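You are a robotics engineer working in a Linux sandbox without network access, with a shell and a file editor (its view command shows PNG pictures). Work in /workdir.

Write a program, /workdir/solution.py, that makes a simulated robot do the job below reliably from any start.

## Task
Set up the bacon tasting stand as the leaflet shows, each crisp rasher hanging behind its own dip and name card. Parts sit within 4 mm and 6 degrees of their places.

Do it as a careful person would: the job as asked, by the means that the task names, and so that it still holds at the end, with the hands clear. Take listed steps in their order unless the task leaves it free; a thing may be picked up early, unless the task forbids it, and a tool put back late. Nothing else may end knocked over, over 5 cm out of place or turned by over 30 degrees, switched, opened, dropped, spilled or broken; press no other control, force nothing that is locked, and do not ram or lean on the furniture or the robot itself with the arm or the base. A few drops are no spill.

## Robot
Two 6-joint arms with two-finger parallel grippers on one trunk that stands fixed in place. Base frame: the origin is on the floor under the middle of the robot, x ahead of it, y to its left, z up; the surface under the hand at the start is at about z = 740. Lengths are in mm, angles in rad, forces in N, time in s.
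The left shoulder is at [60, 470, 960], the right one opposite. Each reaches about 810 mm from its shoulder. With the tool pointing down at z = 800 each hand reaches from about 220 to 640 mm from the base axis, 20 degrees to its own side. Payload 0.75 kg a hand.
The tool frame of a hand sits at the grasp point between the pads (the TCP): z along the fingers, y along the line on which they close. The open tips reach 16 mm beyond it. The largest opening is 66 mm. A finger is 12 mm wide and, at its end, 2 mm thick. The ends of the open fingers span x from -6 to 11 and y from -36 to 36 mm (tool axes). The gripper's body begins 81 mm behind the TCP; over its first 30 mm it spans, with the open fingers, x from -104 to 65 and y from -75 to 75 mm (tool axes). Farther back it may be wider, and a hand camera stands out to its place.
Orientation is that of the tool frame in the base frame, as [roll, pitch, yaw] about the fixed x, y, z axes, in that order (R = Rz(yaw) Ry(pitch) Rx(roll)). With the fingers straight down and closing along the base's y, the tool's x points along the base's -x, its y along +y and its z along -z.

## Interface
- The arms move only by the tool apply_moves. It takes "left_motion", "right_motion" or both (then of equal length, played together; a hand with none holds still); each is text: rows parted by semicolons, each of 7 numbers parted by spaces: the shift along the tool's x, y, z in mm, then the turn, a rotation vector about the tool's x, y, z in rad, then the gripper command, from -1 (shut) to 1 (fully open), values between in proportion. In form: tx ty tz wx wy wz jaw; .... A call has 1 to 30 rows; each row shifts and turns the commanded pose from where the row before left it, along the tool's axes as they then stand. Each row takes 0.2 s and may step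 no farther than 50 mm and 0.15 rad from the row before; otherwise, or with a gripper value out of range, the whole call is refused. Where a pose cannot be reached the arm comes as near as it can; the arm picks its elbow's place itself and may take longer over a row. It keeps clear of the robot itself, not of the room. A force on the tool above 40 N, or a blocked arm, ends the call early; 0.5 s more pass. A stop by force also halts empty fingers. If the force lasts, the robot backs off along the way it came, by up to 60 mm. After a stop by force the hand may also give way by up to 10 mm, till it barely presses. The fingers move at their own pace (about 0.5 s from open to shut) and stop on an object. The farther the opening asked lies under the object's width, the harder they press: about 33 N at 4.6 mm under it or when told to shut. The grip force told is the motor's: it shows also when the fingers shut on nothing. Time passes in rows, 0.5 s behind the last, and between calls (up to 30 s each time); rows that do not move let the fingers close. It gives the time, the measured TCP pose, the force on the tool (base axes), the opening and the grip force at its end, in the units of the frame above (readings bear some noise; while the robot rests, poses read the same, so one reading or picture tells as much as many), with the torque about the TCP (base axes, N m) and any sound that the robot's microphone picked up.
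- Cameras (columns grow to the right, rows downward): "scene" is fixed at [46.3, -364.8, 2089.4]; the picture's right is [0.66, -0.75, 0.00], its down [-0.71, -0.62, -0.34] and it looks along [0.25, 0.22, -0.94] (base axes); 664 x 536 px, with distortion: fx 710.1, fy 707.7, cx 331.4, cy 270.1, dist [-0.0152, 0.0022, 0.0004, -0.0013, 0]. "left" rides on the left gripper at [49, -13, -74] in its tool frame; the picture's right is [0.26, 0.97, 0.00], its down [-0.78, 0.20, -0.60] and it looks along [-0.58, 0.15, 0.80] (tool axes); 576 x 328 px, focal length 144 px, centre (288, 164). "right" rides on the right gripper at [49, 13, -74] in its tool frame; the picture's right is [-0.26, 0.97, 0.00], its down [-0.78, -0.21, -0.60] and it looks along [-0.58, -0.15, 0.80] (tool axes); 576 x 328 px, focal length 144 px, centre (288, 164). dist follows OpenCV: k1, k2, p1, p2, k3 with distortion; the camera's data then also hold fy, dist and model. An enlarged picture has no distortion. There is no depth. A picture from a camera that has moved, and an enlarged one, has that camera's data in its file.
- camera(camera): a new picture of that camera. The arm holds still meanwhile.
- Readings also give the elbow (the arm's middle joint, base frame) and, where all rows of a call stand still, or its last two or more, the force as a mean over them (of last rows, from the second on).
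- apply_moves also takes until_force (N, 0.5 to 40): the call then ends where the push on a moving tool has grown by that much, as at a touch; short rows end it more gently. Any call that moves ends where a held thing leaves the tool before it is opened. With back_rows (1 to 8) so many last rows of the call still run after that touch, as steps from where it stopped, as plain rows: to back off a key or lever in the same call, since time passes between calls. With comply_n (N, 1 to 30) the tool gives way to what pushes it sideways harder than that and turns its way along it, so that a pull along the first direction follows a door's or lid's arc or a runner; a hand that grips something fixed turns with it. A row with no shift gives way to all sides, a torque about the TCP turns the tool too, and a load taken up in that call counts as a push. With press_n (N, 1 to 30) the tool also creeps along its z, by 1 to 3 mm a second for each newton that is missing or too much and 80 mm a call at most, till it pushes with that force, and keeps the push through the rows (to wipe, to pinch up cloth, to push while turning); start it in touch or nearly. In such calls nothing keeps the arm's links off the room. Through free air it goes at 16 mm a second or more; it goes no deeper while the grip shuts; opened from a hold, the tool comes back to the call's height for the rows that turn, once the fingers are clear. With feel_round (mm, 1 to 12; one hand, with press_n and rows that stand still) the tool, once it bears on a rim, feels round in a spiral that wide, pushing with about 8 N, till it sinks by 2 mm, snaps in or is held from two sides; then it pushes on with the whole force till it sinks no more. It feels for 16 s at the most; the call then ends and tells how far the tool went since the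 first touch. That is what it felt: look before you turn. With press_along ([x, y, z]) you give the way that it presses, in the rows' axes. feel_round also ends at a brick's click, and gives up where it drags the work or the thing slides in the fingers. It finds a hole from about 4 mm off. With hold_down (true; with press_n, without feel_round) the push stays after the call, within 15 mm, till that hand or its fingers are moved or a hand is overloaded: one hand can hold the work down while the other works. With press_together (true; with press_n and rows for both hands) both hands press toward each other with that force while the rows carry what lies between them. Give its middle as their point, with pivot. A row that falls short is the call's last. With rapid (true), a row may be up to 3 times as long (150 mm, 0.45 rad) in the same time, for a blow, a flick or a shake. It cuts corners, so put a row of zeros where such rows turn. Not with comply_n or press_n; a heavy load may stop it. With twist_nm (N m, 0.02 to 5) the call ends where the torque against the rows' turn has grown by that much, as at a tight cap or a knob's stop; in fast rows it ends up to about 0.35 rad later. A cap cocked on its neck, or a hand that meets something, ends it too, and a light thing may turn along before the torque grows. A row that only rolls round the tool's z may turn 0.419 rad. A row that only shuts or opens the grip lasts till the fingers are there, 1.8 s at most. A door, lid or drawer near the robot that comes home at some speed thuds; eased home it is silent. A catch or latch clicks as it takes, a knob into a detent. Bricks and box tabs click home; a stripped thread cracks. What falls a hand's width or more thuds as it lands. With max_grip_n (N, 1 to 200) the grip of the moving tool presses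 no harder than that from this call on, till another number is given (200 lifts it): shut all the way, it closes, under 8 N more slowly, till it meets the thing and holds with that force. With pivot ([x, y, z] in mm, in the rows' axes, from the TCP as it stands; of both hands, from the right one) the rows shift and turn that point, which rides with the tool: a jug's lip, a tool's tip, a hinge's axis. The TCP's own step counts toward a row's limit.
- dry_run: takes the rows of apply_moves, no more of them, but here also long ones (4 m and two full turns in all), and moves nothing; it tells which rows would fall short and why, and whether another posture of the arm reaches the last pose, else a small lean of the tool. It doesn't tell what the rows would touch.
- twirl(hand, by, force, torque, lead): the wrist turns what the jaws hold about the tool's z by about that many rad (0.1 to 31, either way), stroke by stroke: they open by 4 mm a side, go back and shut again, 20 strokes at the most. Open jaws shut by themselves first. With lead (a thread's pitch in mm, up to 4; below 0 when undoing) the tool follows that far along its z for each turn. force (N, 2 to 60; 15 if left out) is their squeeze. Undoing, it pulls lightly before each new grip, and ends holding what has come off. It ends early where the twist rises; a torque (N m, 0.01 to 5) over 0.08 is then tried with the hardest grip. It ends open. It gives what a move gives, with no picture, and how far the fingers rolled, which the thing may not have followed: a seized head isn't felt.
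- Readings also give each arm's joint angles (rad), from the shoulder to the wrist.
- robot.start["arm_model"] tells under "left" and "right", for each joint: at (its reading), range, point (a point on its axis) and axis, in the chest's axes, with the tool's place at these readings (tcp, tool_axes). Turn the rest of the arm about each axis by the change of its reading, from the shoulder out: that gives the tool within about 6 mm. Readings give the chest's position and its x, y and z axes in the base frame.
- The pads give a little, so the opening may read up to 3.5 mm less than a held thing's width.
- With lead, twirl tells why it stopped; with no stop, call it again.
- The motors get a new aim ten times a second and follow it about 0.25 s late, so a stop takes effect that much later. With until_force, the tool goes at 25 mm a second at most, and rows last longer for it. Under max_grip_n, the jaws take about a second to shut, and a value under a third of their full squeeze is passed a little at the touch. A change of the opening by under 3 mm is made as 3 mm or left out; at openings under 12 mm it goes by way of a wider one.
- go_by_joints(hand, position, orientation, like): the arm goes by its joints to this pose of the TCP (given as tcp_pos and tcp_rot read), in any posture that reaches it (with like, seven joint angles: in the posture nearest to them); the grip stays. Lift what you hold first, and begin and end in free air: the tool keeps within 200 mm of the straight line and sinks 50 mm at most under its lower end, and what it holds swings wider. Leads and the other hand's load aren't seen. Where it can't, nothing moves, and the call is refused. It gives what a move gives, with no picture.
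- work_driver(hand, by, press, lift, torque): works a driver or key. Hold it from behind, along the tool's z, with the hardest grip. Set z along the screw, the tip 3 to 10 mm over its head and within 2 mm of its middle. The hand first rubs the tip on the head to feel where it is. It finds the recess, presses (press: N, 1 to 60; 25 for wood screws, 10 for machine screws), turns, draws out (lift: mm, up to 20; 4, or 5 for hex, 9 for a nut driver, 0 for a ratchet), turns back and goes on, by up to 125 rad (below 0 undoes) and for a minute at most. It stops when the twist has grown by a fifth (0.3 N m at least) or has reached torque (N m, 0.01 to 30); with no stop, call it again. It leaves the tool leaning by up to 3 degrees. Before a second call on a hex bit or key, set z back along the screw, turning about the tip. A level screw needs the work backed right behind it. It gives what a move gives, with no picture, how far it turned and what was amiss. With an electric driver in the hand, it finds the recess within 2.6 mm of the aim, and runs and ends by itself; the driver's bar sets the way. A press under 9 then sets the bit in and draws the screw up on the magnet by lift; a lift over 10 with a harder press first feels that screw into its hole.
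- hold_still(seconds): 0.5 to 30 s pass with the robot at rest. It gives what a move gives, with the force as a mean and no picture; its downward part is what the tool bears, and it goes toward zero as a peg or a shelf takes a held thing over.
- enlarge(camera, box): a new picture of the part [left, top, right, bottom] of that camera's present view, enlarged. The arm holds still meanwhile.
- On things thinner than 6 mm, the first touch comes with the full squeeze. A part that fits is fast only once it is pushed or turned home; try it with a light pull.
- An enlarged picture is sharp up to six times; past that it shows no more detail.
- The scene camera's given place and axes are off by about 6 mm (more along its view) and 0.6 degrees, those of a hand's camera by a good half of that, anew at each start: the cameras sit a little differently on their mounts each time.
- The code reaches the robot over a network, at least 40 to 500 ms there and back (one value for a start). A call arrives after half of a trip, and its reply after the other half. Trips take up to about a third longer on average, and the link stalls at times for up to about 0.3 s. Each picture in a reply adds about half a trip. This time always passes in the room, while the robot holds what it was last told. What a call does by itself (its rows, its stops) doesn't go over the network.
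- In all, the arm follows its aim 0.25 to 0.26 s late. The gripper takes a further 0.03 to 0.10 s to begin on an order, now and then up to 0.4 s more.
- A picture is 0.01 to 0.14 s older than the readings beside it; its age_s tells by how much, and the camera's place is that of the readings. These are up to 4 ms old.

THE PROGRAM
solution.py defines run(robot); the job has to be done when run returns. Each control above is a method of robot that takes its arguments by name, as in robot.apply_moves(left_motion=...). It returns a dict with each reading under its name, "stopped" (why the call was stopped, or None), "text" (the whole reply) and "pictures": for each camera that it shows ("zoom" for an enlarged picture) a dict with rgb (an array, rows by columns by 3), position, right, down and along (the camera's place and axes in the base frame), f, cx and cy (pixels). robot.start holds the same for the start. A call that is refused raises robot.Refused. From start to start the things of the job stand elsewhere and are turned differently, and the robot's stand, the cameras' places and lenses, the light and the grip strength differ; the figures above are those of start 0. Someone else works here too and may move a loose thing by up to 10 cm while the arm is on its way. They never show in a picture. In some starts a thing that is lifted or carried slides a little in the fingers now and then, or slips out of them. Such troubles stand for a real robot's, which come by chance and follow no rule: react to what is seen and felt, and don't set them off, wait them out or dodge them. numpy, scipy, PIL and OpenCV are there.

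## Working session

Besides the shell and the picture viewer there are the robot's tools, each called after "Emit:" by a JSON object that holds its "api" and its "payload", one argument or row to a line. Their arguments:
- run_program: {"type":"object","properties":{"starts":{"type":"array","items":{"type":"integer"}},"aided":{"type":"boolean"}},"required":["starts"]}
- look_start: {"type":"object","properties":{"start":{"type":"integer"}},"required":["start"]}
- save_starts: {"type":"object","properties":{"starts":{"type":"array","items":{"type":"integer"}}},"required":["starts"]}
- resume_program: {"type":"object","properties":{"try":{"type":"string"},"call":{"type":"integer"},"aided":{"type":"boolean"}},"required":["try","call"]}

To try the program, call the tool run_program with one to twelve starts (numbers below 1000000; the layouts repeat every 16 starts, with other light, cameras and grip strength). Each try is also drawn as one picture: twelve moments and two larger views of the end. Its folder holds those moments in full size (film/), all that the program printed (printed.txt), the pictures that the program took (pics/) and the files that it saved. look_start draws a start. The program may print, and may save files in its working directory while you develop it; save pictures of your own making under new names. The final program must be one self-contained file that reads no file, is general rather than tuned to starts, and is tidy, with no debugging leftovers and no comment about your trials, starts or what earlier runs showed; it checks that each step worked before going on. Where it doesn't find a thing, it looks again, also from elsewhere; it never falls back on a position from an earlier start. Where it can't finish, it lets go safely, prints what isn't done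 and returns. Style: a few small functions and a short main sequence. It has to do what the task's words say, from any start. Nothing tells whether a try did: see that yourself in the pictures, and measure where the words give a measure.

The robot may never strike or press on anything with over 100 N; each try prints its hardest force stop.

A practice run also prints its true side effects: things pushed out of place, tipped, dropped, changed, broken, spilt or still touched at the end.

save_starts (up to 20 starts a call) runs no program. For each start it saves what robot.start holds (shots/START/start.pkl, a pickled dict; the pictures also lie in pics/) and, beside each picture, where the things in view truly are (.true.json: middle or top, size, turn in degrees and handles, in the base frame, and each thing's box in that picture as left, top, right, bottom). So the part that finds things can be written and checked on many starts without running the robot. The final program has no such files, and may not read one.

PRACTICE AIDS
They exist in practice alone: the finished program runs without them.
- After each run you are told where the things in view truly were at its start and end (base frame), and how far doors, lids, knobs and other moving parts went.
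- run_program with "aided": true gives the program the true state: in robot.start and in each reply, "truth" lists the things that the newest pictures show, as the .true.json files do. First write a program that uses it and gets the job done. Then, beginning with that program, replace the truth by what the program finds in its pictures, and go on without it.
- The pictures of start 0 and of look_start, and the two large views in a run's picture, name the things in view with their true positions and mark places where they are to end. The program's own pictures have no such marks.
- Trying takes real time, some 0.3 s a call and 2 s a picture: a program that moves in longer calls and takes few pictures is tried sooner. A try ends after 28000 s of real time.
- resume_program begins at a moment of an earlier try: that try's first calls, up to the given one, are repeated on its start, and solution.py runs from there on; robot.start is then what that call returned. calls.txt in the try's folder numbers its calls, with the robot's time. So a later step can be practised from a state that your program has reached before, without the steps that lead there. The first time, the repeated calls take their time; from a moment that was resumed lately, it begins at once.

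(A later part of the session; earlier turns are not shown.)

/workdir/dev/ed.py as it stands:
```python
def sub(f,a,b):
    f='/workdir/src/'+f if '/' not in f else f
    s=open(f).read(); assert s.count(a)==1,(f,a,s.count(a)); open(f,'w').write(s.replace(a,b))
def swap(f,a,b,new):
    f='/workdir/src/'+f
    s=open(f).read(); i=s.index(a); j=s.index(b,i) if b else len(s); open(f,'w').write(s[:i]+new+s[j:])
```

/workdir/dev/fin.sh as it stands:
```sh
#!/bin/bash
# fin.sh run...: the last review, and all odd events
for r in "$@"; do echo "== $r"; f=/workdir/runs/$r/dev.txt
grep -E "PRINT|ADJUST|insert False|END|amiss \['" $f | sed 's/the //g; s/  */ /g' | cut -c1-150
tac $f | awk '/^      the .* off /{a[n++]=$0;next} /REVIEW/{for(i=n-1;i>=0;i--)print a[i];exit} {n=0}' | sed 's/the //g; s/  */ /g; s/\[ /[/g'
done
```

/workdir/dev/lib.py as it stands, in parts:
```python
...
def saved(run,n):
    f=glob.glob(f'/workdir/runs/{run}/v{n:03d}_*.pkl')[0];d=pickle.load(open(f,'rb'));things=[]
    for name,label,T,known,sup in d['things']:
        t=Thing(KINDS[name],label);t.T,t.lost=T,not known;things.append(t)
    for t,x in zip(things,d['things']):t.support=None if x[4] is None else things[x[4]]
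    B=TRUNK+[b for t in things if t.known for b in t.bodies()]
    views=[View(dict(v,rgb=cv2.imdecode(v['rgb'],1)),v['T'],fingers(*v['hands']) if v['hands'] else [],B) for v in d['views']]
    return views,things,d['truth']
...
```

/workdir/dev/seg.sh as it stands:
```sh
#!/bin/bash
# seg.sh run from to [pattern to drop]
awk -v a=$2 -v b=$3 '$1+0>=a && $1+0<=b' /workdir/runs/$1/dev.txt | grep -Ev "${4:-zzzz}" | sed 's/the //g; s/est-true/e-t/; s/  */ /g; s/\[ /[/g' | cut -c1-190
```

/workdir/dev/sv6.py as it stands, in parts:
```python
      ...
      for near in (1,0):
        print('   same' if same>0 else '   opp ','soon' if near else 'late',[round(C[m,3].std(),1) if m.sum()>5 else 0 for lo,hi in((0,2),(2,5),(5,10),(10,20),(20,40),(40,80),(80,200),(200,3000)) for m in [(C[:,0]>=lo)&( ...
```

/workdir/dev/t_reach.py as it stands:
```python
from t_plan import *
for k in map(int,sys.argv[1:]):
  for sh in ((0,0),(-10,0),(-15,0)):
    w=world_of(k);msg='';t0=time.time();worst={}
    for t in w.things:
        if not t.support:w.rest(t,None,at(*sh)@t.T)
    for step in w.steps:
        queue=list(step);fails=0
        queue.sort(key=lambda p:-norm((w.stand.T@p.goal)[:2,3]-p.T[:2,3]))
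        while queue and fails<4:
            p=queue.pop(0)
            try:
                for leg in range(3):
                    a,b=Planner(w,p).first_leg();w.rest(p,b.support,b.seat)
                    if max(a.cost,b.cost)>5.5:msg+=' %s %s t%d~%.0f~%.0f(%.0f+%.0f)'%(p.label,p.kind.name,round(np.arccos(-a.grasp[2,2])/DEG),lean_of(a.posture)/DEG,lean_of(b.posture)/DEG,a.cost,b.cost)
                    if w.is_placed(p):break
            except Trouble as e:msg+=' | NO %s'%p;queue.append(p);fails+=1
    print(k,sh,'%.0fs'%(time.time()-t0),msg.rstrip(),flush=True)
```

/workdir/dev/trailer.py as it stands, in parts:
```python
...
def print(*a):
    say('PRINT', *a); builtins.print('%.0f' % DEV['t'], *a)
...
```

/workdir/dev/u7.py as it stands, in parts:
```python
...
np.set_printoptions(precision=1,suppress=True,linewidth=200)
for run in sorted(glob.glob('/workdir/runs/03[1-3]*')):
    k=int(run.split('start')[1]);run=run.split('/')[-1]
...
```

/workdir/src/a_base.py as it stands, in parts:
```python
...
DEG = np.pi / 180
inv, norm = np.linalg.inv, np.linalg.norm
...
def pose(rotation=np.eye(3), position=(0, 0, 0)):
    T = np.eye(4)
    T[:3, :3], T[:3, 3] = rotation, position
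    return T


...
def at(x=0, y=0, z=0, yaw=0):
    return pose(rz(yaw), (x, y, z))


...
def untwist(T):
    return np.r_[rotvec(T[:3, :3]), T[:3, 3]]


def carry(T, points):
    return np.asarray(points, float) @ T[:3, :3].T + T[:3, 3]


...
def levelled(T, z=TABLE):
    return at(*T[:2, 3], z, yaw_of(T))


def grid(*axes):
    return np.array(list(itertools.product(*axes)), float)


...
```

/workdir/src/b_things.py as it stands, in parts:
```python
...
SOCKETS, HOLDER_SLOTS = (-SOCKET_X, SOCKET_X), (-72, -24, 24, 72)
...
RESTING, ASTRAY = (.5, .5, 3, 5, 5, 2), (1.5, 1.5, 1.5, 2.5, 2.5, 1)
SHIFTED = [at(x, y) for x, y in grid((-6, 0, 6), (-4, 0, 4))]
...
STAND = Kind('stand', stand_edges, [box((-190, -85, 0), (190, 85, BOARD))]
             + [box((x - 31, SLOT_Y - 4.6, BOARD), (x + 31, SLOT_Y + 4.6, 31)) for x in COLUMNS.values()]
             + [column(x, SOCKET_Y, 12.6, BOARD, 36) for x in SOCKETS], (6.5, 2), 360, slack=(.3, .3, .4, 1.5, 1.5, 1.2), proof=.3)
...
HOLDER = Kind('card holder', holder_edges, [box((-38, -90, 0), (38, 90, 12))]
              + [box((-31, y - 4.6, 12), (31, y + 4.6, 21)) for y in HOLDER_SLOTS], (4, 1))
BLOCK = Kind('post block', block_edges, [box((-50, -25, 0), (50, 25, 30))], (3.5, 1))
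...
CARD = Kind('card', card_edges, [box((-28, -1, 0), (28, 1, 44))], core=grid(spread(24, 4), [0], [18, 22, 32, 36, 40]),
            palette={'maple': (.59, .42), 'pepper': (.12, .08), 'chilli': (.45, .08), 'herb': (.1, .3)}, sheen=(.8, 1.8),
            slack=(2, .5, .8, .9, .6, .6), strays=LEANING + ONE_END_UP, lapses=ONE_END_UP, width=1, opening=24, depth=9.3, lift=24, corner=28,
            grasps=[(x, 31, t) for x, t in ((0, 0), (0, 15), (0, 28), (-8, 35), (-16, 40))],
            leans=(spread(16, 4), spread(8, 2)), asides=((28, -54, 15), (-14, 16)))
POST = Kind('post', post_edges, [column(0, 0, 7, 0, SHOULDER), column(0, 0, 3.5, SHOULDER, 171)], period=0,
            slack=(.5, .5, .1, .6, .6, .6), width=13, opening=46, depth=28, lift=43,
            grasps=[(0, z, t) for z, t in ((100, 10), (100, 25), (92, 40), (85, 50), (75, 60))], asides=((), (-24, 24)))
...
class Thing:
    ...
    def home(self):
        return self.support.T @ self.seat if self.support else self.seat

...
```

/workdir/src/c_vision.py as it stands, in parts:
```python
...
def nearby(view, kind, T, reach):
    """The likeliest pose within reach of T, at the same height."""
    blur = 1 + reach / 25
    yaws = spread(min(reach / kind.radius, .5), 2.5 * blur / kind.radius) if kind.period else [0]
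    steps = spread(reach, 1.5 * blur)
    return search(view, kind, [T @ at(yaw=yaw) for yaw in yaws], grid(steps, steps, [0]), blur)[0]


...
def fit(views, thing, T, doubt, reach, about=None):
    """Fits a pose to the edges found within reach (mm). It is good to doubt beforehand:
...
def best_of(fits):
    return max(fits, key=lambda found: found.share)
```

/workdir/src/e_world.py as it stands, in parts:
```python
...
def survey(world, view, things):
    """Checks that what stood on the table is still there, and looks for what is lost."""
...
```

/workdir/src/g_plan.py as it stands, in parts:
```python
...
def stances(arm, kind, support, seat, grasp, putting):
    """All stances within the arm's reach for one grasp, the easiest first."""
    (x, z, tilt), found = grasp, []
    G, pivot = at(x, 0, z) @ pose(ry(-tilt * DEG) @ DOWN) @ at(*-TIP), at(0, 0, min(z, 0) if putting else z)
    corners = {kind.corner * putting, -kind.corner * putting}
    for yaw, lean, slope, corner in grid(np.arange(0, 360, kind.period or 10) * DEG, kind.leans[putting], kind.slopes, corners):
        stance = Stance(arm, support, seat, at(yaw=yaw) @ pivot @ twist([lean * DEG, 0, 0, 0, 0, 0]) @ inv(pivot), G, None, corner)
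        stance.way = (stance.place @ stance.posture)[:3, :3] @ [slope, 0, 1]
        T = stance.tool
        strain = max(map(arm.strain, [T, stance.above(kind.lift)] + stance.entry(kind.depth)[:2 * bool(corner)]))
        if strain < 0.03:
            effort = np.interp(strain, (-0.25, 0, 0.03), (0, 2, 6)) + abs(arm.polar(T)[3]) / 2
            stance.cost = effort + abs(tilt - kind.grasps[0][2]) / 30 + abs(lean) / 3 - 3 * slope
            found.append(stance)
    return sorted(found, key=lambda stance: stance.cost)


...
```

View /workdir/tmp/a.png

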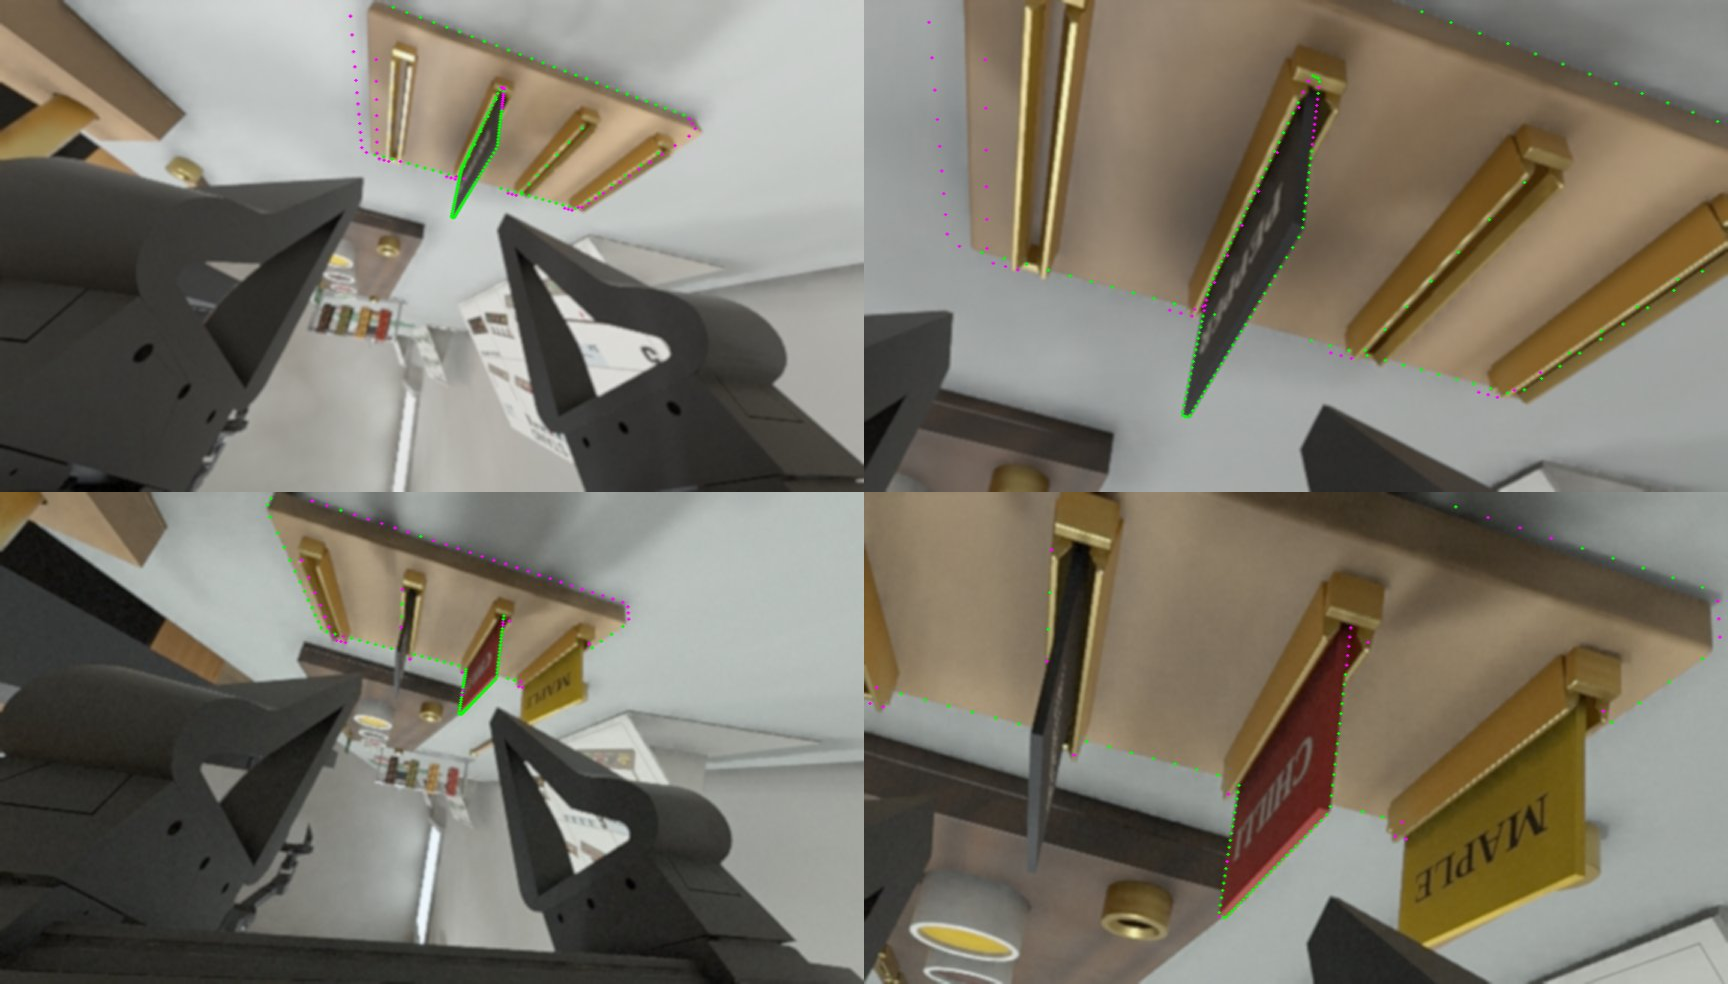

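```bash
cd /workdir/dev; cat > u10.py <<'E'
from lib import *
np.set_printoptions(precision=1,suppress=True,linewidth=200)
views,things,truth=saved('033_start25',35);h=things[2];home=levelled(saved('033_start25',32)[1][2].T)
card=[t for t in things if t.kind is CARD and t.label=='pepper'][0];about=pose(home[:3,:3],card.T[:3,3])
def rep(n,f):print(n,round(f.share,2),untwist(inv(home)@f.T)/np.repeat([DEG,1],3))
rep('home',fit(views,h,home,RESTING,3,about))
T=nearby(views[0],HOLDER,home,12);print(untwist(inv(home)@T)/np.repeat([DEG,1],3));rep('near',fit(views,h,T,RESTING,3,about))
for x,y in grid((-6,0,6),(-12,-6,0,6,12)):rep((x,y),fit(views,h,home@at(x,y),RESTING,3,about))
E
python3 u10.py | sed 's/np.float64//g'
```

```text
home 0.5 [ 1.2  1.2 -0.2  1.2  0.7 -3. ]
[ 0.   0.  -0.   2.1  8.9  0. ]
near 0.72 [-0.3 -0.7  0.3  2.8  7.5  0.3]
((-6.0), (-12.0)) 0.15 [ -0.1  -0.2   0.   -9.2 -13.2  -1.2]
((-6.0), (-6.0)) 0.3 [ -0.6  -0.1   0.3 -12.4  -3.5  -8.9]
((-6.0), (0.0)) 0.21 [ -0.6   0.1   0.3 -11.3   0.3  -5.9]
((-6.0), (6.0)) 0.73 [-0.3 -0.4  0.3  2.8  7.5  0.5]
((-6.0), (12.0)) 0.38 [-0.7 -0.2  0.  -2.7  8.9 -4.6]
((0.0), (-12.0)) 0.47 [ -0.   -0.2   0.2   2.5 -13.3  -0.5]
((0.0), (-6.0)) 0.33 [-0.6  0.3  0.8 -1.7 -3.9 -4.9]
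((0.0), (0.0)) 0.5 [ 1.2  1.2 -0.2  1.2  0.7 -3. ]
((0.0), (6.0)) 0.72 [-0.3 -0.6  0.3  2.8  7.5  0.3]
((0.0), (12.0)) 0.57 [-0.6 -0.8  0.5  2.8 14.   0.4]
((6.0), (-12.0)) 0.47 [  0.   -0.2   0.2   2.5 -13.3  -0.5]
((6.0), (-6.0)) 0.43 [-0.2  0.1  0.3 -5.2 -3.5 -8.4]
((6.0), (0.0)) 0.34 [ 0.2  0.2  0.  -1.4  0.4 -4.6]
((6.0), (6.0)) 0.72 [-0.3 -0.7  0.3  2.8  7.5  0.4]
((6.0), (12.0)) 0.6 [-0.6 -1.   0.5  2.9 14.1  0.5]
```

```bash
cd /workdir/dev; ls ../runs/033_start25/*survey.pkl; cat > u10.py <<'E'
from lib import *
np.set_printoptions(precision=1,suppress=True,linewidth=200)
views,things,truth=saved('033_start25',35);h=things[2];end=h.T
card=[t for t in things if t.kind is CARD and t.label=='pepper'][0]
def rep(n,f):print(n,round(f.share,2),untwist(inv(home)@f.T)/np.repeat([DEG,1],3))
for n in [int(f.split('/')[-1][1:4]) for f in sorted(glob.glob('../runs/033_start25/*survey.pkl'))][1:3]+[25,30,32]:
    home=levelled(saved('033_start25',n)[1][2].T);about=pose(home[:3,:3],card.T[:3,3]);print(n,'end',untwist(inv(home)@end)/np.repeat([DEG,1],3))
    rep('  home',fit(views,h,home,RESTING,3,about))
    T=nearby(views[0],HOLDER,home,12);print('   ',untwist(inv(home)@T)/np.repeat([DEG,1],3));rep('  near',fit(views,h,T,RESTING,3,about))
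E
python3 u10.py | sed 's/np.float64//g'
```

```text
../runs/033_start25/v001_survey.pkl
../runs/033_start25/v002_survey.pkl
../runs/033_start25/v013_survey.pkl
../runs/033_start25/v040_survey.pkl
2 end [-0.6 -0.8  0.4  0.4 13.5  0.5]
  home 0.49 [ 1.2  1.2 -0.3 -1.2  0.1 -3. ]
    [ 0.   0.   0.  -0.1 11.1  0. ]
  near 0.57 [-0.5 -0.8  0.4  0.3 13.4  0.4]
13 end [-0.6 -0.8  0.3  0.4 13.5  0.5]
  home 0.49 [ 1.2  1.2 -0.3 -1.2  0.1 -3. ]
    [ 0.   0.   0.  -0.1 11.1  0. ]
  near 0.57 [-0.6 -0.8  0.3  0.4 13.4  0.4]
25 end [-0.6 -0.8  0.4  0.8 13.2  0.5]
  home 0.5 [ 1.2  1.2 -0.2 -0.8 -0.2 -3. ]
    [ 0.   0.   0.  -0.1 11.1  0. ]
  near 0.57 [-0.6 -0.8  0.4  0.8 13.1  0.4]
30 end [-0.6 -0.8  0.4  3.1 13.5  0.5]
  home 0.34 [ 0.2  0.1 -0.  -1.2 -0.2 -4.7]
    [ 0.   0.  -0.   2.1 11.1  0. ]
  near 0.57 [-0.5 -0.8  0.4  3.1 13.4  0.4]
32 end [-0.6 -0.8  0.4  2.8 14.1  0.5]
  home 0.5 [ 1.2  1.2 -0.2  1.2  0.7 -3. ]
    [ 0.   0.  -0.   2.1  8.9  0. ]
  near 0.72 [-0.3 -0.7  0.3  2.8  7.5  0.3]
```

```bash
cd /workdir/dev; cat > u10.py <<'E'
from lib import *
import sys
np.set_printoptions(precision=1,suppress=True,linewidth=200)
for run in sorted(glob.glob('/workdir/runs/03[1-3]*'))[int(sys.argv[1])::2]:
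    run=run.split('/')[-1];first=saved(run,2)[1];n=0
    for f in sorted(glob.glob(f'/workdir/runs/{run}/v*_inspect_*_[cr]a[rs]*.pkl')):
        views,things,truth=saved(run,int(f.split('/')[-1][1:4]));lab,kind=f[:-4].split('_')[-2:]
        t=[t for t in things if t.kind.name==kind and t.label==lab][0];h=t.support
        if not h or h.kind is STAND:continue
        home=levelled(first[things.index(h)].T);about=pose(home[:3,:3],t.T[:3,3])
        a=fit(views,h,home,RESTING,3,about)
        if a.share<.8:
            n+=1;t0=time.time();b=best_of([a,fit(views,h,nearby(views[0],h.kind,home,12),RESTING,3,about)]);t1=time.time();c=best_of([b]+[fit(views,h,home@s,RESTING,3,about) for s in SHIFTED])
            p=carry(inv(home),t.T[:3,3]);d=[carry(inv(home)@x.T,p)-p for x in(a,b,c)]
            if norm(d[1]-d[2])>1 or norm(d[0]-d[1])>1:print(run,f.split('/')[-1][:4],h.kind.name,*['%.2f %s'%(x.share,e) for x,e in zip((a,b,c),d)],'%.1f %.1f'%(t1-t0,time.time()-t1),flush=True)
    print(run,n)
E
(python3 u10.py 0 > /tmp/o0 &  python3 u10.py 1 > /tmp/o1; wait); cat /tmp/o0 /tmp/o1 | grep " v0"
```

```text
031_start17 v026 card holder 0.66 [-1.   0.6 -0.3] 0.66 [-1.   0.6 -0.3] 0.68 [-3.  -3.7 -3.1] 0.0 0.2
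031_start17 v051 rack 0.67 [ 0.9 -0.8 -2.3] 0.76 [ 2.8 -1.4  0.8] 0.76 [ 2.8 -1.4  0.8] 0.0 0.2
031_start17 v054 rack 0.78 [ 0.7 -0.3  1.9] 0.78 [ 0.7 -0.3  1.9] 0.81 [ 9.1 -0.5  1.3] 0.0 0.2
031_start17 v057 rack 0.73 [ 1.4 -1.3 -2.1] 0.73 [ 1.4 -1.3 -2.1] 0.76 [ 4.9 -1.4 -1.9] 0.0 0.3
031_start17 v060 rack 0.77 [-2.2 -0.8 -2. ] 0.77 [-2.2 -0.8 -2. ] 0.77 [-3.4 -0.8 -2. ] 0.0 0.2
032_start21 v047 rack 0.74 [-2.2  0.5 -2.2] 0.78 [1.2 0.2 0.3] 0.78 [1.2 0.2 0.3] 0.1 0.2
032_start23 v059 rack 0.75 [-0.6  0.2  0.9] 0.75 [-0.6  0.2  0.9] 0.81 [-6.2 -1.8  1.1] 0.0 0.2
033_start25 v035 card holder 0.49 [-0.8 -0.2 -2.3] 0.57 [-0.  13.6  0.1] 0.60 [-0.5  3.9 -1.4] 0.0 0.2
033_start25 v052 rack 0.73 [ 0.6  0.2 -2.2] 0.76 [ 0.1  1.4 -2.2] 0.78 [-1.2  1.7 -1.6] 0.0 0.2
031_start19 v023 card holder 0.50 [-1.1  0.6  0.3] 0.50 [-1.1  0.6  0.3] 0.76 [-2.4  0.7  0.1] 0.0 0.2
033_start27 v052 rack 0.79 [-0.7  0.1 -3.6] 0.82 [ 3.   1.5 -3.2] 0.82 [ 3.   1.5 -3.2] 0.0 0.2
```

```bash
cd /workdir/dev; cat > /tmp/e1.py <<'E'
from ed import *
sub('g_plan.py',"min(z, 0) if putting else z)","min(z, 0) if putting else z / 3)")
sub('b_things.py',"slack=(.5, .5, .1, .6, .6, .6), width=13","slack=(.5, .5, .1, .6, .6, .6), proof=.25, width=13")
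sub('b_things.py',"for y in HOLDER_SLOTS], (4, 1))","for y in HOLDER_SLOTS], (4, 1), proof=.38)")
E
PYTHONPATH=. python3 /tmp/e1.py; sed -i 's/for sh in ((0,0),(-10,0),(-15,0)):/for sh in ((0,0),(16,0)):/' t_reach.py;  (python3 t_reach.py 9 6 1 > /tmp/o0 &  python3 t_reach.py 8 10 > /tmp/o1; wait); cat /tmp/o0 /tmp/o1; cd ..; ./build.sh dev
```

```text
9 (0, 0) 25s 
9 (16, 0) 24s  maple card t35~8~0(7+2)
6 (0, 0) 29s 
6 (16, 0) 29s  maple card t40~12~0(7+2)
1 (0, 0) 18s  maple rasher t39~5~8(5+8)
1 (16, 0) 19s  maple rasher t39~5~15(5+10)
8 (0, 0) 33s  maple card t15~12~2(7+3)
8 (16, 0) 34s  maple card t15~16~4(8+4) pepper card t40~4~6(5+6) chilli card t40~4~6(5+6)
10 (0, 0) 11s  maple rasher t39~0~15(3+9)
10 (16, 0) 22s  maple rasher t39~0~0(3+7) maple rasher t39~5~0(7+3) pepper rasher t39~0~0(4+6)
1627 solution.py
```

Emit:
{"api": "run_program", "payload": {
  "starts": [38,39,30,31,24,35],
  "aided": true
}}

```text
start 38: the program ran to its end; ended at 1430 s after 645 calls; force stops 0; side effects: none; picture: runs/034_start38/film.png
truly, at the start (base frame, mm): walnut tasting stand middle [448.0, -246.0, 758.0], turned -103.0 degrees; brass post middle [244.0, 60.0, 829.0], turned -90.0 degrees; brass post middle [243.0, 6.0, 829.0], turned -90.0 degrees; bacon rail middle [287.0, -266.0, 747.0], turned -92.0 degrees; crisp maple rasher middle [472.0, -575.0, 815.0], turned 19.0 degrees; mustard cup middle [322.0, 95.0, 758.0], turned 161.0 degrees; maple name card middle [555.0, 65.0, 774.0], turned -107.0 degrees; crisp pepper rasher middle [355.0, -615.0, 815.0], turned 19.0 degrees; barbecue sauce cup middle [460.0, 199.0, 758.0], turned 31.0 degrees; pepper name card middle [463.0, 94.0, 774.0], turned -107.0 degrees; crisp chilli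 rasher middle [531.0, -555.0, 815.0], turned 19.0 degrees; ketchup cup middle [248.0, 202.0, 758.0], turned -89.0 degrees; chilli name card middle [509.0, 80.0, 774.0], turned -107.0 degrees; crisp herb rasher middle [414.0, -595.0, 815.0], turned 19.0 degrees; herb dip cup middle [655.0, 142.0, 758.0], turned -66.0 degrees; herb name card middle [418.0, 109.0, 774.0], turned -107.0 degrees
truly, at the end (base frame, mm): walnut tasting stand middle [448.0, -246.0, 758.0], turned -103.0 degrees; brass post middle [461.0, -421.0, 833.0], turned 157.0 degrees; brass post middle [534.0, -93.0, 833.0], turned -72.0 degrees; bacon rail middle [497.0, -256.0, 905.0], turned -103.0 degrees; crisp maple rasher middle [523.0, -140.0, 871.0], turned 76.0 degrees; mustard cup middle [464.0, -126.0, 766.0], turned 48.0 degrees; maple name card middle [409.0, -114.0, 784.0], turned -103.0 degrees; crisp pepper rasher middle [507.0, -217.0, 871.0], turned 77.0 degrees; barbecue sauce cup middle [446.0, -204.0, 766.0], turned -32.0 degrees; pepper name card middle [392.0, -191.0, 784.0], turned -103.0 degrees; crisp chilli rasher middle [489.0, -296.0, 871.0], turned 77.0 degrees; ketchup cup middle [429.0, -282.0, 766.0], turned -21.0 degrees; chilli name card middle [374.0, -269.0, 784.0], turned -102.0 degrees; crisp herb rasher middle [470.0, -375.0, 871.0], turned 76.0 degrees; herb dip cup middle [412.0, -361.0, 766.0], turned -169.0 degrees; herb name card middle [356.0, -349.0, 784.0], turned -103.0 degrees
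869 adjust the chilli card
1396 adjust the pepper rasher
1430 the stand is set up

start 39: the program ran to its end; ended at 1448 s after 657 calls; force stops 0; side effects: none; picture: runs/034_start39/film.png
truly, at the start (base frame, mm): walnut tasting stand middle [467.0, -104.0, 758.0], turned -90.0 degrees; brass post middle [304.0, 197.0, 829.0], turned -65.0 degrees; brass post middle [326.0, 147.0, 829.0], turned -65.0 degrees; bacon rail middle [320.0, -157.0, 747.0], turned -82.0 degrees; crisp maple rasher middle [590.0, -415.0, 815.0], turned 15.0 degrees; mustard cup middle [304.0, 321.0, 758.0], turned -120.0 degrees; maple name card middle [562.0, 217.0, 774.0], turned -85.0 degrees; crisp pepper rasher middle [470.0, -446.0, 815.0], turned 15.0 degrees; barbecue sauce cup middle [645.0, 209.0, 758.0], turned -3.0 degrees; pepper name card middle [467.0, 209.0, 774.0], turned -85.0 degrees; crisp chilli rasher middle [650.0, -399.0, 815.0], turned 15.0 degrees; ketchup cup middle [530.0, 313.0, 758.0], turned 62.0 degrees; chilli name card middle [515.0, 213.0, 774.0], turned -85.0 degrees; crisp herb rasher middle [530.0, -431.0, 815.0], turned 15.0 degrees; herb dip cup middle [645.0, 119.0, 758.0], turned -68.0 degrees; herb name card middle [419.0, 205.0, 774.0], turned -85.0 degrees
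truly, at the end (base frame, mm): walnut tasting stand middle [467.0, -104.0, 758.0], turned -90.0 degrees; brass post middle [517.0, -272.0, 833.0], turned -113.0 degrees; brass post middle [517.0, 64.0, 833.0], turned -51.0 degrees; bacon rail middle [517.0, -104.0, 905.0], turned -90.0 degrees; crisp maple rasher middle [517.0, 16.0, 871.0], turned 90.0 degrees; mustard cup middle [456.0, 15.0, 766.0], turned 141.0 degrees; maple name card middle [399.0, 17.0, 784.0], turned -90.0 degrees; crisp pepper rasher middle [518.0, -63.0, 871.0], turned 90.0 degrees; barbecue sauce cup middle [455.0, -64.0, 766.0], turned -32.0 degrees; pepper name card middle [400.0, -65.0, 784.0], turned -90.0 degrees; crisp chilli rasher middle [517.0, -145.0, 871.0], turned 90.0 degrees; ketchup cup middle [455.0, -144.0, 766.0], turned 22.0 degrees; chilli name card middle [400.0, -145.0, 784.0], turned -90.0 degrees; crisp herb rasher middle [517.0, -225.0, 871.0], turned 89.0 degrees; herb dip cup middle [454.0, -225.0, 766.0], turned -88.0 degrees; herb name card middle [400.0, -225.0, 784.0], turned -90.0 degrees
797 adjust the chilli card
1448 the stand is set up

start 30: the program ran to its end; ended at 1365 s after 613 calls; force stops 0; side effects: none; picture: runs/034_start30/film.png
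truly, at the start (base frame, mm): walnut tasting stand middle [441.0, -166.0, 758.0], turned -88.0 degrees; brass post middle [321.0, 147.0, 829.0], turned -99.0 degrees; brass post middle [313.0, 94.0, 829.0], turned -99.0 degrees; bacon rail middle [310.0, -147.0, 747.0], turned -93.0 degrees; crisp maple rasher middle [574.0, -524.0, 815.0], turned -20.0 degrees; mustard cup middle [590.0, -6.0, 758.0], turned -133.0 degrees; maple name card middle [531.0, 89.0, 774.0], turned -92.0 degrees; crisp pepper rasher middle [457.0, -482.0, 815.0], turned -20.0 degrees; barbecue sauce cup middle [679.0, 142.0, 758.0], turned -128.0 degrees; pepper name card middle [436.0, 92.0, 774.0], turned -92.0 degrees; crisp chilli rasher middle [632.0, -545.0, 815.0], turned -20.0 degrees; ketchup cup middle [707.0, 230.0, 758.0], turned 122.0 degrees; chilli name card middle [484.0, 91.0, 774.0], turned -92.0 degrees; crisp herb rasher middle [515.0, -503.0, 815.0], turned -20.0 degrees; herb dip cup middle [547.0, 230.0, 758.0], turned -152.0 degrees; herb name card middle [388.0, 94.0, 774.0], turned -92.0 degrees
truly, at the end (base frame, mm): walnut tasting stand middle [441.0, -166.0, 758.0], turned -88.0 degrees; brass post middle [496.0, -332.0, 833.0], turned -56.0 degrees; brass post middle [486.0, 4.0, 833.0], turned -119.0 degrees; bacon rail middle [491.0, -164.0, 905.0], turned -88.0 degrees; crisp maple rasher middle [487.0, -44.0, 871.0], turned 91.0 degrees; mustard cup middle [426.0, -46.0, 766.0], turned -161.0 degrees; maple name card middle [369.0, -47.0, 784.0], turned -88.0 degrees; crisp pepper rasher middle [491.0, -124.0, 871.0], turned 92.0 degrees; barbecue sauce cup middle [427.0, -127.0, 766.0], turned -127.0 degrees; pepper name card middle [372.0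, -128.0, 784.0], turned -88.0 degrees; crisp chilli rasher middle [493.0, -204.0, 871.0], turned 91.0 degrees; ketchup cup middle [431.0, -206.0, 766.0], turned 114.0 degrees; chilli name card middle [375.0, -207.0, 784.0], turned -88.0 degrees; crisp herb rasher middle [495.0, -285.0, 871.0], turned 90.0 degrees; herb dip cup middle [434.0, -286.0, 766.0], turned -171.0 degrees; herb name card middle [377.0, -289.0, 784.0], turned -88.0 degrees
1332 adjust the pepper rasher
1364 the stand is set up

start 31: the program ran to its end; ended at 1447 s after 569 calls; force stops 0; side effects: none; picture: runs/034_start31/film.png
truly, at the start (base frame, mm): walnut tasting stand middle [465.0, -246.0, 758.0], turned -79.0 degrees; brass post middle [248.0, 75.0, 829.0], turned -79.0 degrees; brass post middle [259.0, 22.0, 829.0], turned -79.0 degrees; bacon rail middle [298.0, -239.0, 747.0], turned 84.0 degrees; crisp maple rasher middle [521.0, -575.0, 815.0], turned -6.0 degrees; mustard cup middle [502.0, 134.0, 758.0], turned 28.0 degrees; maple name card middle [488.0, 32.0, 774.0], turned -88.0 degrees; crisp pepper rasher middle [398.0, -562.0, 815.0], turned -6.0 degrees; barbecue sauce cup middle [416.0, 139.0, 758.0], turned -64.0 degrees; pepper name card middle [392.0, 29.0, 774.0], turned -88.0 degrees; crisp chilli rasher middle [583.0, -582.0, 815.0], turned -6.0 degrees; ketchup cup middle [338.0, 176.0, 758.0], turned -165.0 degrees; chilli name card middle [440.0, 31.0, 774.0], turned -88.0 degrees; crisp herb rasher middle [460.0, -568.0, 815.0], turned -6.0 degrees; herb dip cup middle [615.0, 121.0, 758.0], turned 148.0 degrees; herb name card middle [344.0, 28.0, 774.0], turned -88.0 degrees
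truly, at the end (base frame, mm): walnut tasting stand middle [465.0, -246.0, 758.0], turned -79.0 degrees; brass post middle [545.0, -402.0, 833.0], turned -138.0 degrees; brass post middle [483.0, -72.0, 833.0], turned -108.0 degrees; bacon rail middle [514.0, -237.0, 905.0], turned 101.0 degrees; crisp maple rasher middle [491.0, -119.0, 871.0], turned 99.0 degrees; mustard cup middle [430.0, -129.0, 766.0], turned 19.0 degrees; maple name card middle [376.0, -142.0, 784.0], turned -79.0 degrees; crisp pepper rasher middle [506.0, -198.0, 871.0], turned 100.0 degrees; barbecue sauce cup middle [446.0, -208.0, 766.0], turned -84.0 degrees; pepper name card middle [391.0, -218.0, 784.0], turned -80.0 degrees; crisp chilli rasher middle [521.0, -277.0, 871.0], turned 100.0 degrees; ketchup cup middle [460.0, -288.0, 766.0], turned 175.0 degrees; chilli name card middle [406.0, -299.0, 784.0], turned -79.0 degrees; crisp herb rasher middle [536.0, -356.0, 871.0], turned 99.0 degrees; herb dip cup middle [474.0, -367.0, 766.0], turned 49.0 degrees; herb name card middle [419.0, -378.0, 784.0], turned -79.0 degrees
1446 the stand is set up

start 24: the program ran to its end; ended at 1546 s after 680 calls; force stops 0; side effects: none; picture: runs/034_start24/film.png
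truly, at the start (base frame, mm): walnut tasting stand middle [524.0, -164.0, 758.0], turned 105.0 degrees; brass post middle [308.0, 160.0, 829.0], turned -86.0 degrees; brass post middle [311.0, 106.0, 829.0], turned -86.0 degrees; bacon rail middle [309.0, -210.0, 747.0], turned -78.0 degrees; crisp maple rasher middle [546.0, -489.0, 815.0], turned -5.0 degrees; maple name card middle [543.0, 126.0, 774.0], turned -93.0 degrees; crisp pepper rasher middle [422.0, -478.0, 815.0], turned -5.0 degrees; barbecue sauce cup middle [654.0, 101.0, 758.0], turned 157.0 degrees; pepper name card middle [447.0, 130.0, 774.0], turned -93.0 degrees; crisp chilli rasher middle [607.0, -495.0, 815.0], turned -5.0 degrees; ketchup cup middle [336.0, 262.0, 758.0], turned 88.0 degrees; chilli name card middle [495.0, 128.0, 774.0], turned -93.0 degrees; crisp herb rasher middle [484.0, -483.0, 815.0], turned -5.0 degrees; herb dip cup middle [722.0, 253.0, 758.0], turned 95.0 degrees; herb name card middle [399.0, 132.0, 774.0], turned -93.0 degrees; post block middle [309.0, 133.0, 755.0], turned -86.0 degrees
truly, at the end (base frame, mm): walnut tasting stand middle [519.0, -165.0, 758.0], turned 106.0 degrees; brass post middle [425.0, -17.0, 833.0], turned -63.0 degrees; brass post middle [517.0, -340.0, 833.0], turned -115.0 degrees; bacon rail middle [471.0, -178.0, 905.0], turned -74.0 degrees; crisp maple rasher middle [505.0, -296.0, 871.0], turned 106.0 degrees; mustard cup middle [565.0, -278.0, 766.0], turned 55.0 degrees; maple name card middle [618.0, -262.0, 784.0], turned -74.0 degrees; crisp pepper rasher middle [482.0, -218.0, 871.0], turned 106.0 degrees; barbecue sauce cup middle [542.0, -201.0, 766.0], turned 125.0 degrees; pepper name card middle [597.0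, -184.0, 784.0], turned -74.0 degrees; crisp chilli rasher middle [460.0, -140.0, 871.0], turned 106.0 degrees; ketchup cup middle [521.0, -122.0, 766.0], turned 44.0 degrees; chilli name card middle [574.0, -108.0, 784.0], turned -75.0 degrees; crisp herb rasher middle [438.0, -63.0, 871.0], turned 105.0 degrees; herb dip cup middle [499.0, -47.0, 766.0], turned 51.0 degrees; herb name card middle [553.0, -32.0, 784.0], turned -74.0 degrees
812 the stand is not where it was
1484 adjust the herb rasher
1546 the stand is set up

start 35: the program ran to its end; ended at 1672 s after 677 calls; force stops 0; side effects: none; picture: runs/034_start35/film.png
truly, at the start (base frame, mm): walnut tasting stand middle [377.0, -136.0, 758.0], turned -96.0 degrees; brass post middle [286.0, 224.0, 829.0], turned -115.0 degrees; brass post middle [263.0, 175.0, 829.0], turned -115.0 degrees; bacon rail middle [576.0, -77.0, 747.0], turned -86.0 degrees; crisp maple rasher middle [520.0, -411.0, 815.0], turned -1.0 degrees; mustard cup middle [716.0, 153.0, 758.0], turned 60.0 degrees; maple name card middle [509.0, 134.0, 774.0], turned -92.0 degrees; crisp pepper rasher middle [396.0, -409.0, 815.0], turned -1.0 degrees; barbecue sauce cup middle [622.0, 203.0, 758.0], turned 34.0 degrees; pepper name card middle [413.0, 138.0, 774.0], turned -92.0 degrees; crisp chilli rasher middle [582.0, -413.0, 815.0], turned -1.0 degrees; ketchup cup middle [320.0, 304.0, 758.0], turned 126.0 degrees; chilli name card middle [461.0, 136.0, 774.0], turned -92.0 degrees; crisp herb rasher middle [458.0, -410.0, 815.0], turned -1.0 degrees; herb dip cup middle [471.0, 276.0, 758.0], turned -103.0 degrees; herb name card middle [365.0, 140.0, 774.0], turned -92.0 degrees
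truly, at the end (base frame, mm): walnut tasting stand middle [377.0, -136.0, 758.0], turned -96.0 degrees; brass post middle [408.0, -308.0, 833.0], turned -97.0 degrees; brass post middle [445.0, 26.0, 833.0], turned -107.0 degrees; bacon rail middle [427.0, -141.0, 905.0], turned -96.0 degrees; crisp maple rasher middle [441.0, -22.0, 871.0], turned 83.0 degrees; mustard cup middle [380.0, -16.0, 766.0], turned 91.0 degrees; maple name card middle [324.0, -10.0, 784.0], turned -96.0 degrees; crisp pepper rasher middle [432.0, -101.0, 871.0], turned 84.0 degrees; barbecue sauce cup middle [370.0, -95.0, 766.0], turned 18.0 degrees; pepper name card middle [314.0, -88.0, 784.0], turned -97.0 degrees; crisp chilli rasher middle [422.0, -182.0, 871.0], turned 83.0 degrees; ketchup cup middle [361.0, -175.0, 766.0], turned -174.0 degrees; chilli name card middle [306.0, -169.0, 784.0], turned -96.0 degrees; crisp herb rasher middle [413.0, -262.0, 871.0], turned 83.0 degrees; herb dip cup middle [353.0, -253.0, 766.0], turned -90.0 degrees; herb name card middle [297.0, -246.0, 784.0], turned -96.0 degrees
247 the herb cup is not where it was
1631 adjust the pepper rasher
1671 the stand is set up
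```

```bash
cd /workdir/dev; ./fin.sh 034_start38 034_start39 034_start30 034_start31 034_start24 034_start35 | grep -v "END\|set up\|rail off"; ./seg.sh 034_start24 735 835 | cut -c1-140
```

```text
== 034_start38
 822.6 #374 insert False 0 (array([ 6.9, 7. , 13.3]), 'gap', 0.7)
 857.8 #393 REVIEW v035_review amiss ['chilli card'] stand [-0. 0. 0.] 
 869.4 #397 ADJUST chilli card off [ 1.5 -0.9 0.1] lean 5.8
 896.9 #412 REVIEW v038_review amiss ['pepper card'] stand [0. 0. 0.] 
 919.0 #420 REVIEW v040_review amiss ['pepper card'] stand [0. 0. 0.] 
1112.2 #504 REVIEW v052_review amiss ['pepper card'] stand [0. 0. 0.] 
1134.4 #512 REVIEW v054_review amiss ['pepper card'] stand [0. 0. 0.] 
1157.0 #520 REVIEW v056_review amiss ['pepper card'] stand [-0. 0. 0.] 
1379.7 #620 REVIEW v070_review amiss ['pepper card', 'pepper rasher'] stand [-0. 0. 0.] 
1395.8 #627 ADJUST pepper rasher off [2.5 1.1 0.2] lean 1.5
 maple rasher off [0.4 1.2 0.2] lean 1.8 true [0.2 0.2 0. ]/0 
 pepper rasher off [0.1 1.4 0.2] lean 1.5 true [-1.1 1.3 0. ]/0 
 chilli rasher off [1.6 1.4 0.3] lean 1.7 true [-0.1 0.9 0. ]/0 
 herb rasher off [1.7 -0.1 0.2] lean 0.6 true [1.1 -0.5 0. ]/0
== 034_start39
 325.8 #143 insert False 0 (array([ 4.5, 3.7, 14.2]), 'gap', 45.0)
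 461.9 #203 insert False 0 (array([ 2.5, 1.3, 12.2]), 'gap', 44.7)
 797.3 #356 ADJUST chilli card off [ 0.6 -0.4 0.4] lean 5.6
 934.0 #424 REVIEW v040_review amiss ['maple card'] stand [0. 0. 0.] 
1073.1 #481 insert False 0 (array([ 3.5, 0.6, 25.3]), 'gap', 13.0)
1089.2 #490 insert False 1.5 (array([13. , 4. , 19.4]), 'gap', 13.0)
 maple rasher off [-0.9 0.8 0.1] lean 0.8 true [0. 0. 0.]/0 
 pepper rasher off [-1.2 1.1 0.2] lean 0.9 true [-1. 1. 0.]/0 
 chilli rasher off [1.9 -0.3 0.1] lean 0.6 true [1. 0. 0.]/0 
 herb rasher off [1.1 0.2 0.1] lean 1.9 true [1. -0. 0.]/0
== 034_start30
 442.1 #192 insert False 0 (array([ 1.3, 1.5, 12.2]), 'gap', 44.8)
 514.3 #224 insert False 0 (array([ 0.5, -1.9, 12.4]), 'gap', 44.8)
 668.4 #291 insert False 0 (array([ 4. , 2.6, 10.8]), 'gap', 1.1)
1075.2 #480 insert False 0 (array([3.1, 2.5, 8.4]), 'gap', 9.2)
1319.2 #593 REVIEW v065_review amiss ['pepper rasher'] stand [0. 0. 0.] 
1332.1 #597 ADJUST pepper rasher off [2.2 1.2 0.1] lean 1.5
 maple rasher off [0.1 0.2 0.2] lean 0.2 true [-0.6 -0.4 0. ]/0 
 pepper rasher off [-0.2 1.4 0.1] lean 1.2 true [-0.5 1.2 0. ]/0 
 chilli rasher off [0.9 1.4 0.3] lean 0.8 true [-0.5 0.8 0. ]/0 
 herb rasher off [0.2 0.7 0.2] lean 0.4 true [0.6 0.4 0. ]/0
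== 034_start31
 715.8 #273 insert False 0 (array([ 2. , -1.5, 12. ]), 'gap', 44.8)
 maple rasher off [-0.7 0.2 -0.4] lean 0.4 true [-0. -1. 0.]/0 
 pepper rasher off [0.3 0.2 -0.4] lean 0.3 true [0.4 -0.8 0. ]/0 
 chilli rasher off [1.5 0.3 -0.3] lean 0.8 true [0.8 -0.7 0. ]/0 
 herb rasher off [1.2 0.5 -0.2] lean 0.3 true [1.2 -0.5 0. ]/0
== 034_start24
 811.8 #362 PRINT stand is not where it was
 869.4 #386 insert False 0 (array([ 1.3, -5.9, 11.7]), 'gap', 0.8)
 880.6 #392 insert False 1.5 (array([ 2.5, -3.1, 12.7]), 'gap', 0.8)
1469.9 #650 REVIEW v068_review amiss ['herb rasher'] stand [ 0. -0. 0.] 
1483.9 #654 ADJUST herb rasher off [-2.6 0.1 0.1] lean 1.0
1519.5 #672 REVIEW v071_review amiss ['herb rasher'] stand [0. 0. 0.] 
 maple rasher off [-1.2 -0.3 0.1] lean 0.2 true [-2.2 -0.7 0. ]/0 
 pepper rasher off [-1.2 0.3 0.1] lean 0.4 true [-0.8 0.1 0. ]/0 
 chilli rasher off [-1.5 -0.6 0.2] lean 0.3 true [0.2 -0.1 0. ]/0 
 herb rasher off [2.8 -0.6 0. ] lean 0.1 true [0.3 -0. 0. ]/0
== 034_start35
 246.6 #102 PRINT herb cup is not where it was
 813.0 #333 insert False 0 (array([ 1.8, -3.8, 12.9]), 'gap', 1.0)
 910.8 #381 REVIEW v035_review amiss ['maple card'] stand [0. 0. 0.] 
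 942.5 #391 REVIEW v037_review amiss ['maple card', 'pepper card'] stand [0. 0. 0.] 
1171.8 #480 REVIEW v050_review amiss ['maple card', 'pepper card'] stand [0. 0. 0.] 
1207.0 #492 REVIEW v053_review amiss ['maple card'] stand [0. 0. 0.] 
1239.5 #502 REVIEW v055_review amiss ['maple card'] stand [-0. 0. 0.] 
1340.8 #542 REVIEW v060_review amiss ['maple card'] stand [ 0. -0. 0.] 
1371.9 #552 REVIEW v062_review amiss ['pepper card'] stand [0. 0. 0.] 
1611.2 #651 REVIEW v078_review amiss ['pepper card', 'pepper rasher'] stand [-0. 0. 0.] 
1630.7 #658 ADJUST pepper rasher off [ 3.3 -0.1 0.1] lean 2.1
 maple rasher off [-0.3 0.9 0.1] lean 0.7 true [-0.4 1.1 0. ]/0 
 pepper rasher off [0.2 0.7 0.1] lean 2.1 true [-0.8 0.8 0. ]/0 
 chilli rasher off [2.4 -0.4 0.1] lean 0.9 true [0.8 -0.2 0. ]/0 
 herb rasher off [2.1 -0.1 0.1] lean 0.7 true [1.3 -0.3 0. ]/0
 736.9 #321 move z 832 miss [-1.1 2.7 3.2] [0.2 -0.2 0.3] strain -0.08
 736.9 #321 PUT maple card right corner -28 tilt 15 lean 0 slope 0.0 cost 2.8 at [619.8 -270.2 760.9] on stand
 742.4 #324 fit maple card 0.78 [-0.4 0.6 -0.1] [-1.4 0.5 -0.7]
 742.4 #324 fit maple card 0.66 [2.1 0.6 -0.7] [-1.4 1.7 -0.5]
 742.4 #324 hold gap 0.8 e-t [-1.3 -8.5 1.9] yaw 0.3 tilt 1
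 742.4 #324 fit stand 0.87 [1.3 2.2 -0.6] [-0.1 0. 0.8]
 742.4 #324 aim e-t [1.3 -5.5 -0.8] yaw -1.0 tilt 0 v026_aim_maple_card
 746.9 #326 move z 824 miss [-1.9 0. -2.1] [-0.1 0.4 0.1] strain -0.11
 748.5 #327 move z 824 miss [-0.8 0.1 -1.7] [-0.1 0.1 -0. ] strain -0.11
 750.1 #328 move z 824 miss [-0.7 0.1 -1.5] [-0.1 0.1 -0. ] strain -0.11
 751.7 #329 move z 824 miss [-1. 0. -0.2] [-0.1 0.1 0.1] strain -0.11
 757.5 #331 move z 805 miss [0.3 0.1 5.3] [0.1 -0.1 0.2] strain -0.11
 757.5 #331 insert True 0 (array([0.3, 0.1, 2.8]), 'gap', 1.1)
 759.1 #332 move z 811 miss [-1.5 -0.5 0.2] [-0.1 0.3 0.1] strain -0.12
 762.6 #334 move z 841 miss [1.5 0.6 1.5] [0.2 -0.5 -0. ] strain -0.18
 764.6 #335 move z 840 miss [0.5 -0.7 -0.4] [-0.2 -0. -0.1] strain -0.32
 764.6 #337 fit stand 0.58 [1.4 2.3 0.1] [-0. -0. 1.]
 764.6 #337 fit maple card 0.89 [0.1 0. -0.2] [0.5 -0. -0.3]
 764.6 #337 inspect maple card v027_inspect_maple_card e-t [-1. -6.6 -0.1] yaw -1.2 tilt 0 off [0.1 0. -0.2] lean 0.5
 773.4 #341 fit card holder 0.70 [1.9 -0.8 -2.2] [0.2 -0.5 -0.2]
 773.4 #341 fit pepper card 0.91 [0.3 -1.7 1.5] [-0.3 0.2 0.3]
 773.4 #341 inspect pepper card v028_inspect_pepper_card e-t [4.9 -2.2 -1.4] yaw 0.0 tilt 0 off [345.6 53.6 -11.5] lean 0.7
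 773.4 #341 TAKE pepper card right corner 0 tilt 40 lean 0 slope 0.0 cost 3.4 at [452.2 127.9 749.2] on card holder cpu 76
 775.9 #342 move z 827 miss [1.2 0.5 -1.1] [-0.1 -0.1 -0.1] strain -0.08
 777.9 #343 move z 795 miss [0. -0.4 1.4] [-0.1 0.1 0.1] strain 0.01
 781.7 #345 move z 819 miss [0.9 0.3 -0.7] [0.1 -0.1 0. ] strain -0.04
 781.7 #345 PUT pepper card right corner 28 tilt 40 lean 0 slope 0.0 cost 3.9 at [596. -191.5 762.1] on stand
 789.8 #349 fit pepper card 0.70 [1.2 -0.5 -0.3] [-0.4 0.3 0. ]
 789.8 #349 fit pepper card 0.71 [1.6 -0.2 -3.9] [-0.4 0.4 0.2]
 789.8 #349 hold gap 0.8 e-t [0. -6. -0.8] yaw -0.6 tilt 0
 789.8 #349 fit stand 0.82 [1.6 3.2 -0.2] [-0. 0. 0.9]
 789.8 #349 aim e-t [1.3 -5.3 -0.2] yaw -0.9 tilt 0 v029_aim_pepper_card
 794.1 #351 move z 829 miss [1.5 -1.1 -0.2] [0. -0.2 -0.1] strain -0.09
 795.7 #352 move z 829 miss [-0.6 -1.7 -0. ] [-0. 0.3 -0. ] strain -0.09
 797.3 #353 move z 829 miss [0.4 0.2 -2.2] [-0. -0. -0.3] strain -0.09
 798.9 #354 move z 829 miss [-2.6 -0.3 -3.1] [-0.1 0.5 -0.1] strain -0.09
 804.6 #356 move z 806 miss [-1.1 3. 2.3] [0.1 -0. 0.1] strain -0.03
 804.6 #356 insert True 0 (array([-1.1, 3. , -0.2]), 'gap', 0.8)
 806.2 #357 move z 808 miss [-0.1 0. -0. ] [-0. -0. -0.] strain -0.03
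 809.8 #359 move z 838 miss [0.1 2.3 0.6] [0.1 -0.3 0.1] strain -0.11
 811.8 #360 move z 838 miss [-1.1 0.9 0.8] [0.1 -0.1 0.2] strain -0.25
 811.8 #362 fit stand 0.23 [0.6 1.3 -1. ] [-0.4 -0.4 -0.6]
 811.8 #362 inspect pepper card v030_inspect_pepper_card e-t [2.9 -8. -0. ] yaw -1.8 tilt 3 off [0. 0. -0.] lean 0.0
 811.8 #362 PRINT stand is not where it was
 824.0 #368 SURVEY v031_survey lost [] 
```

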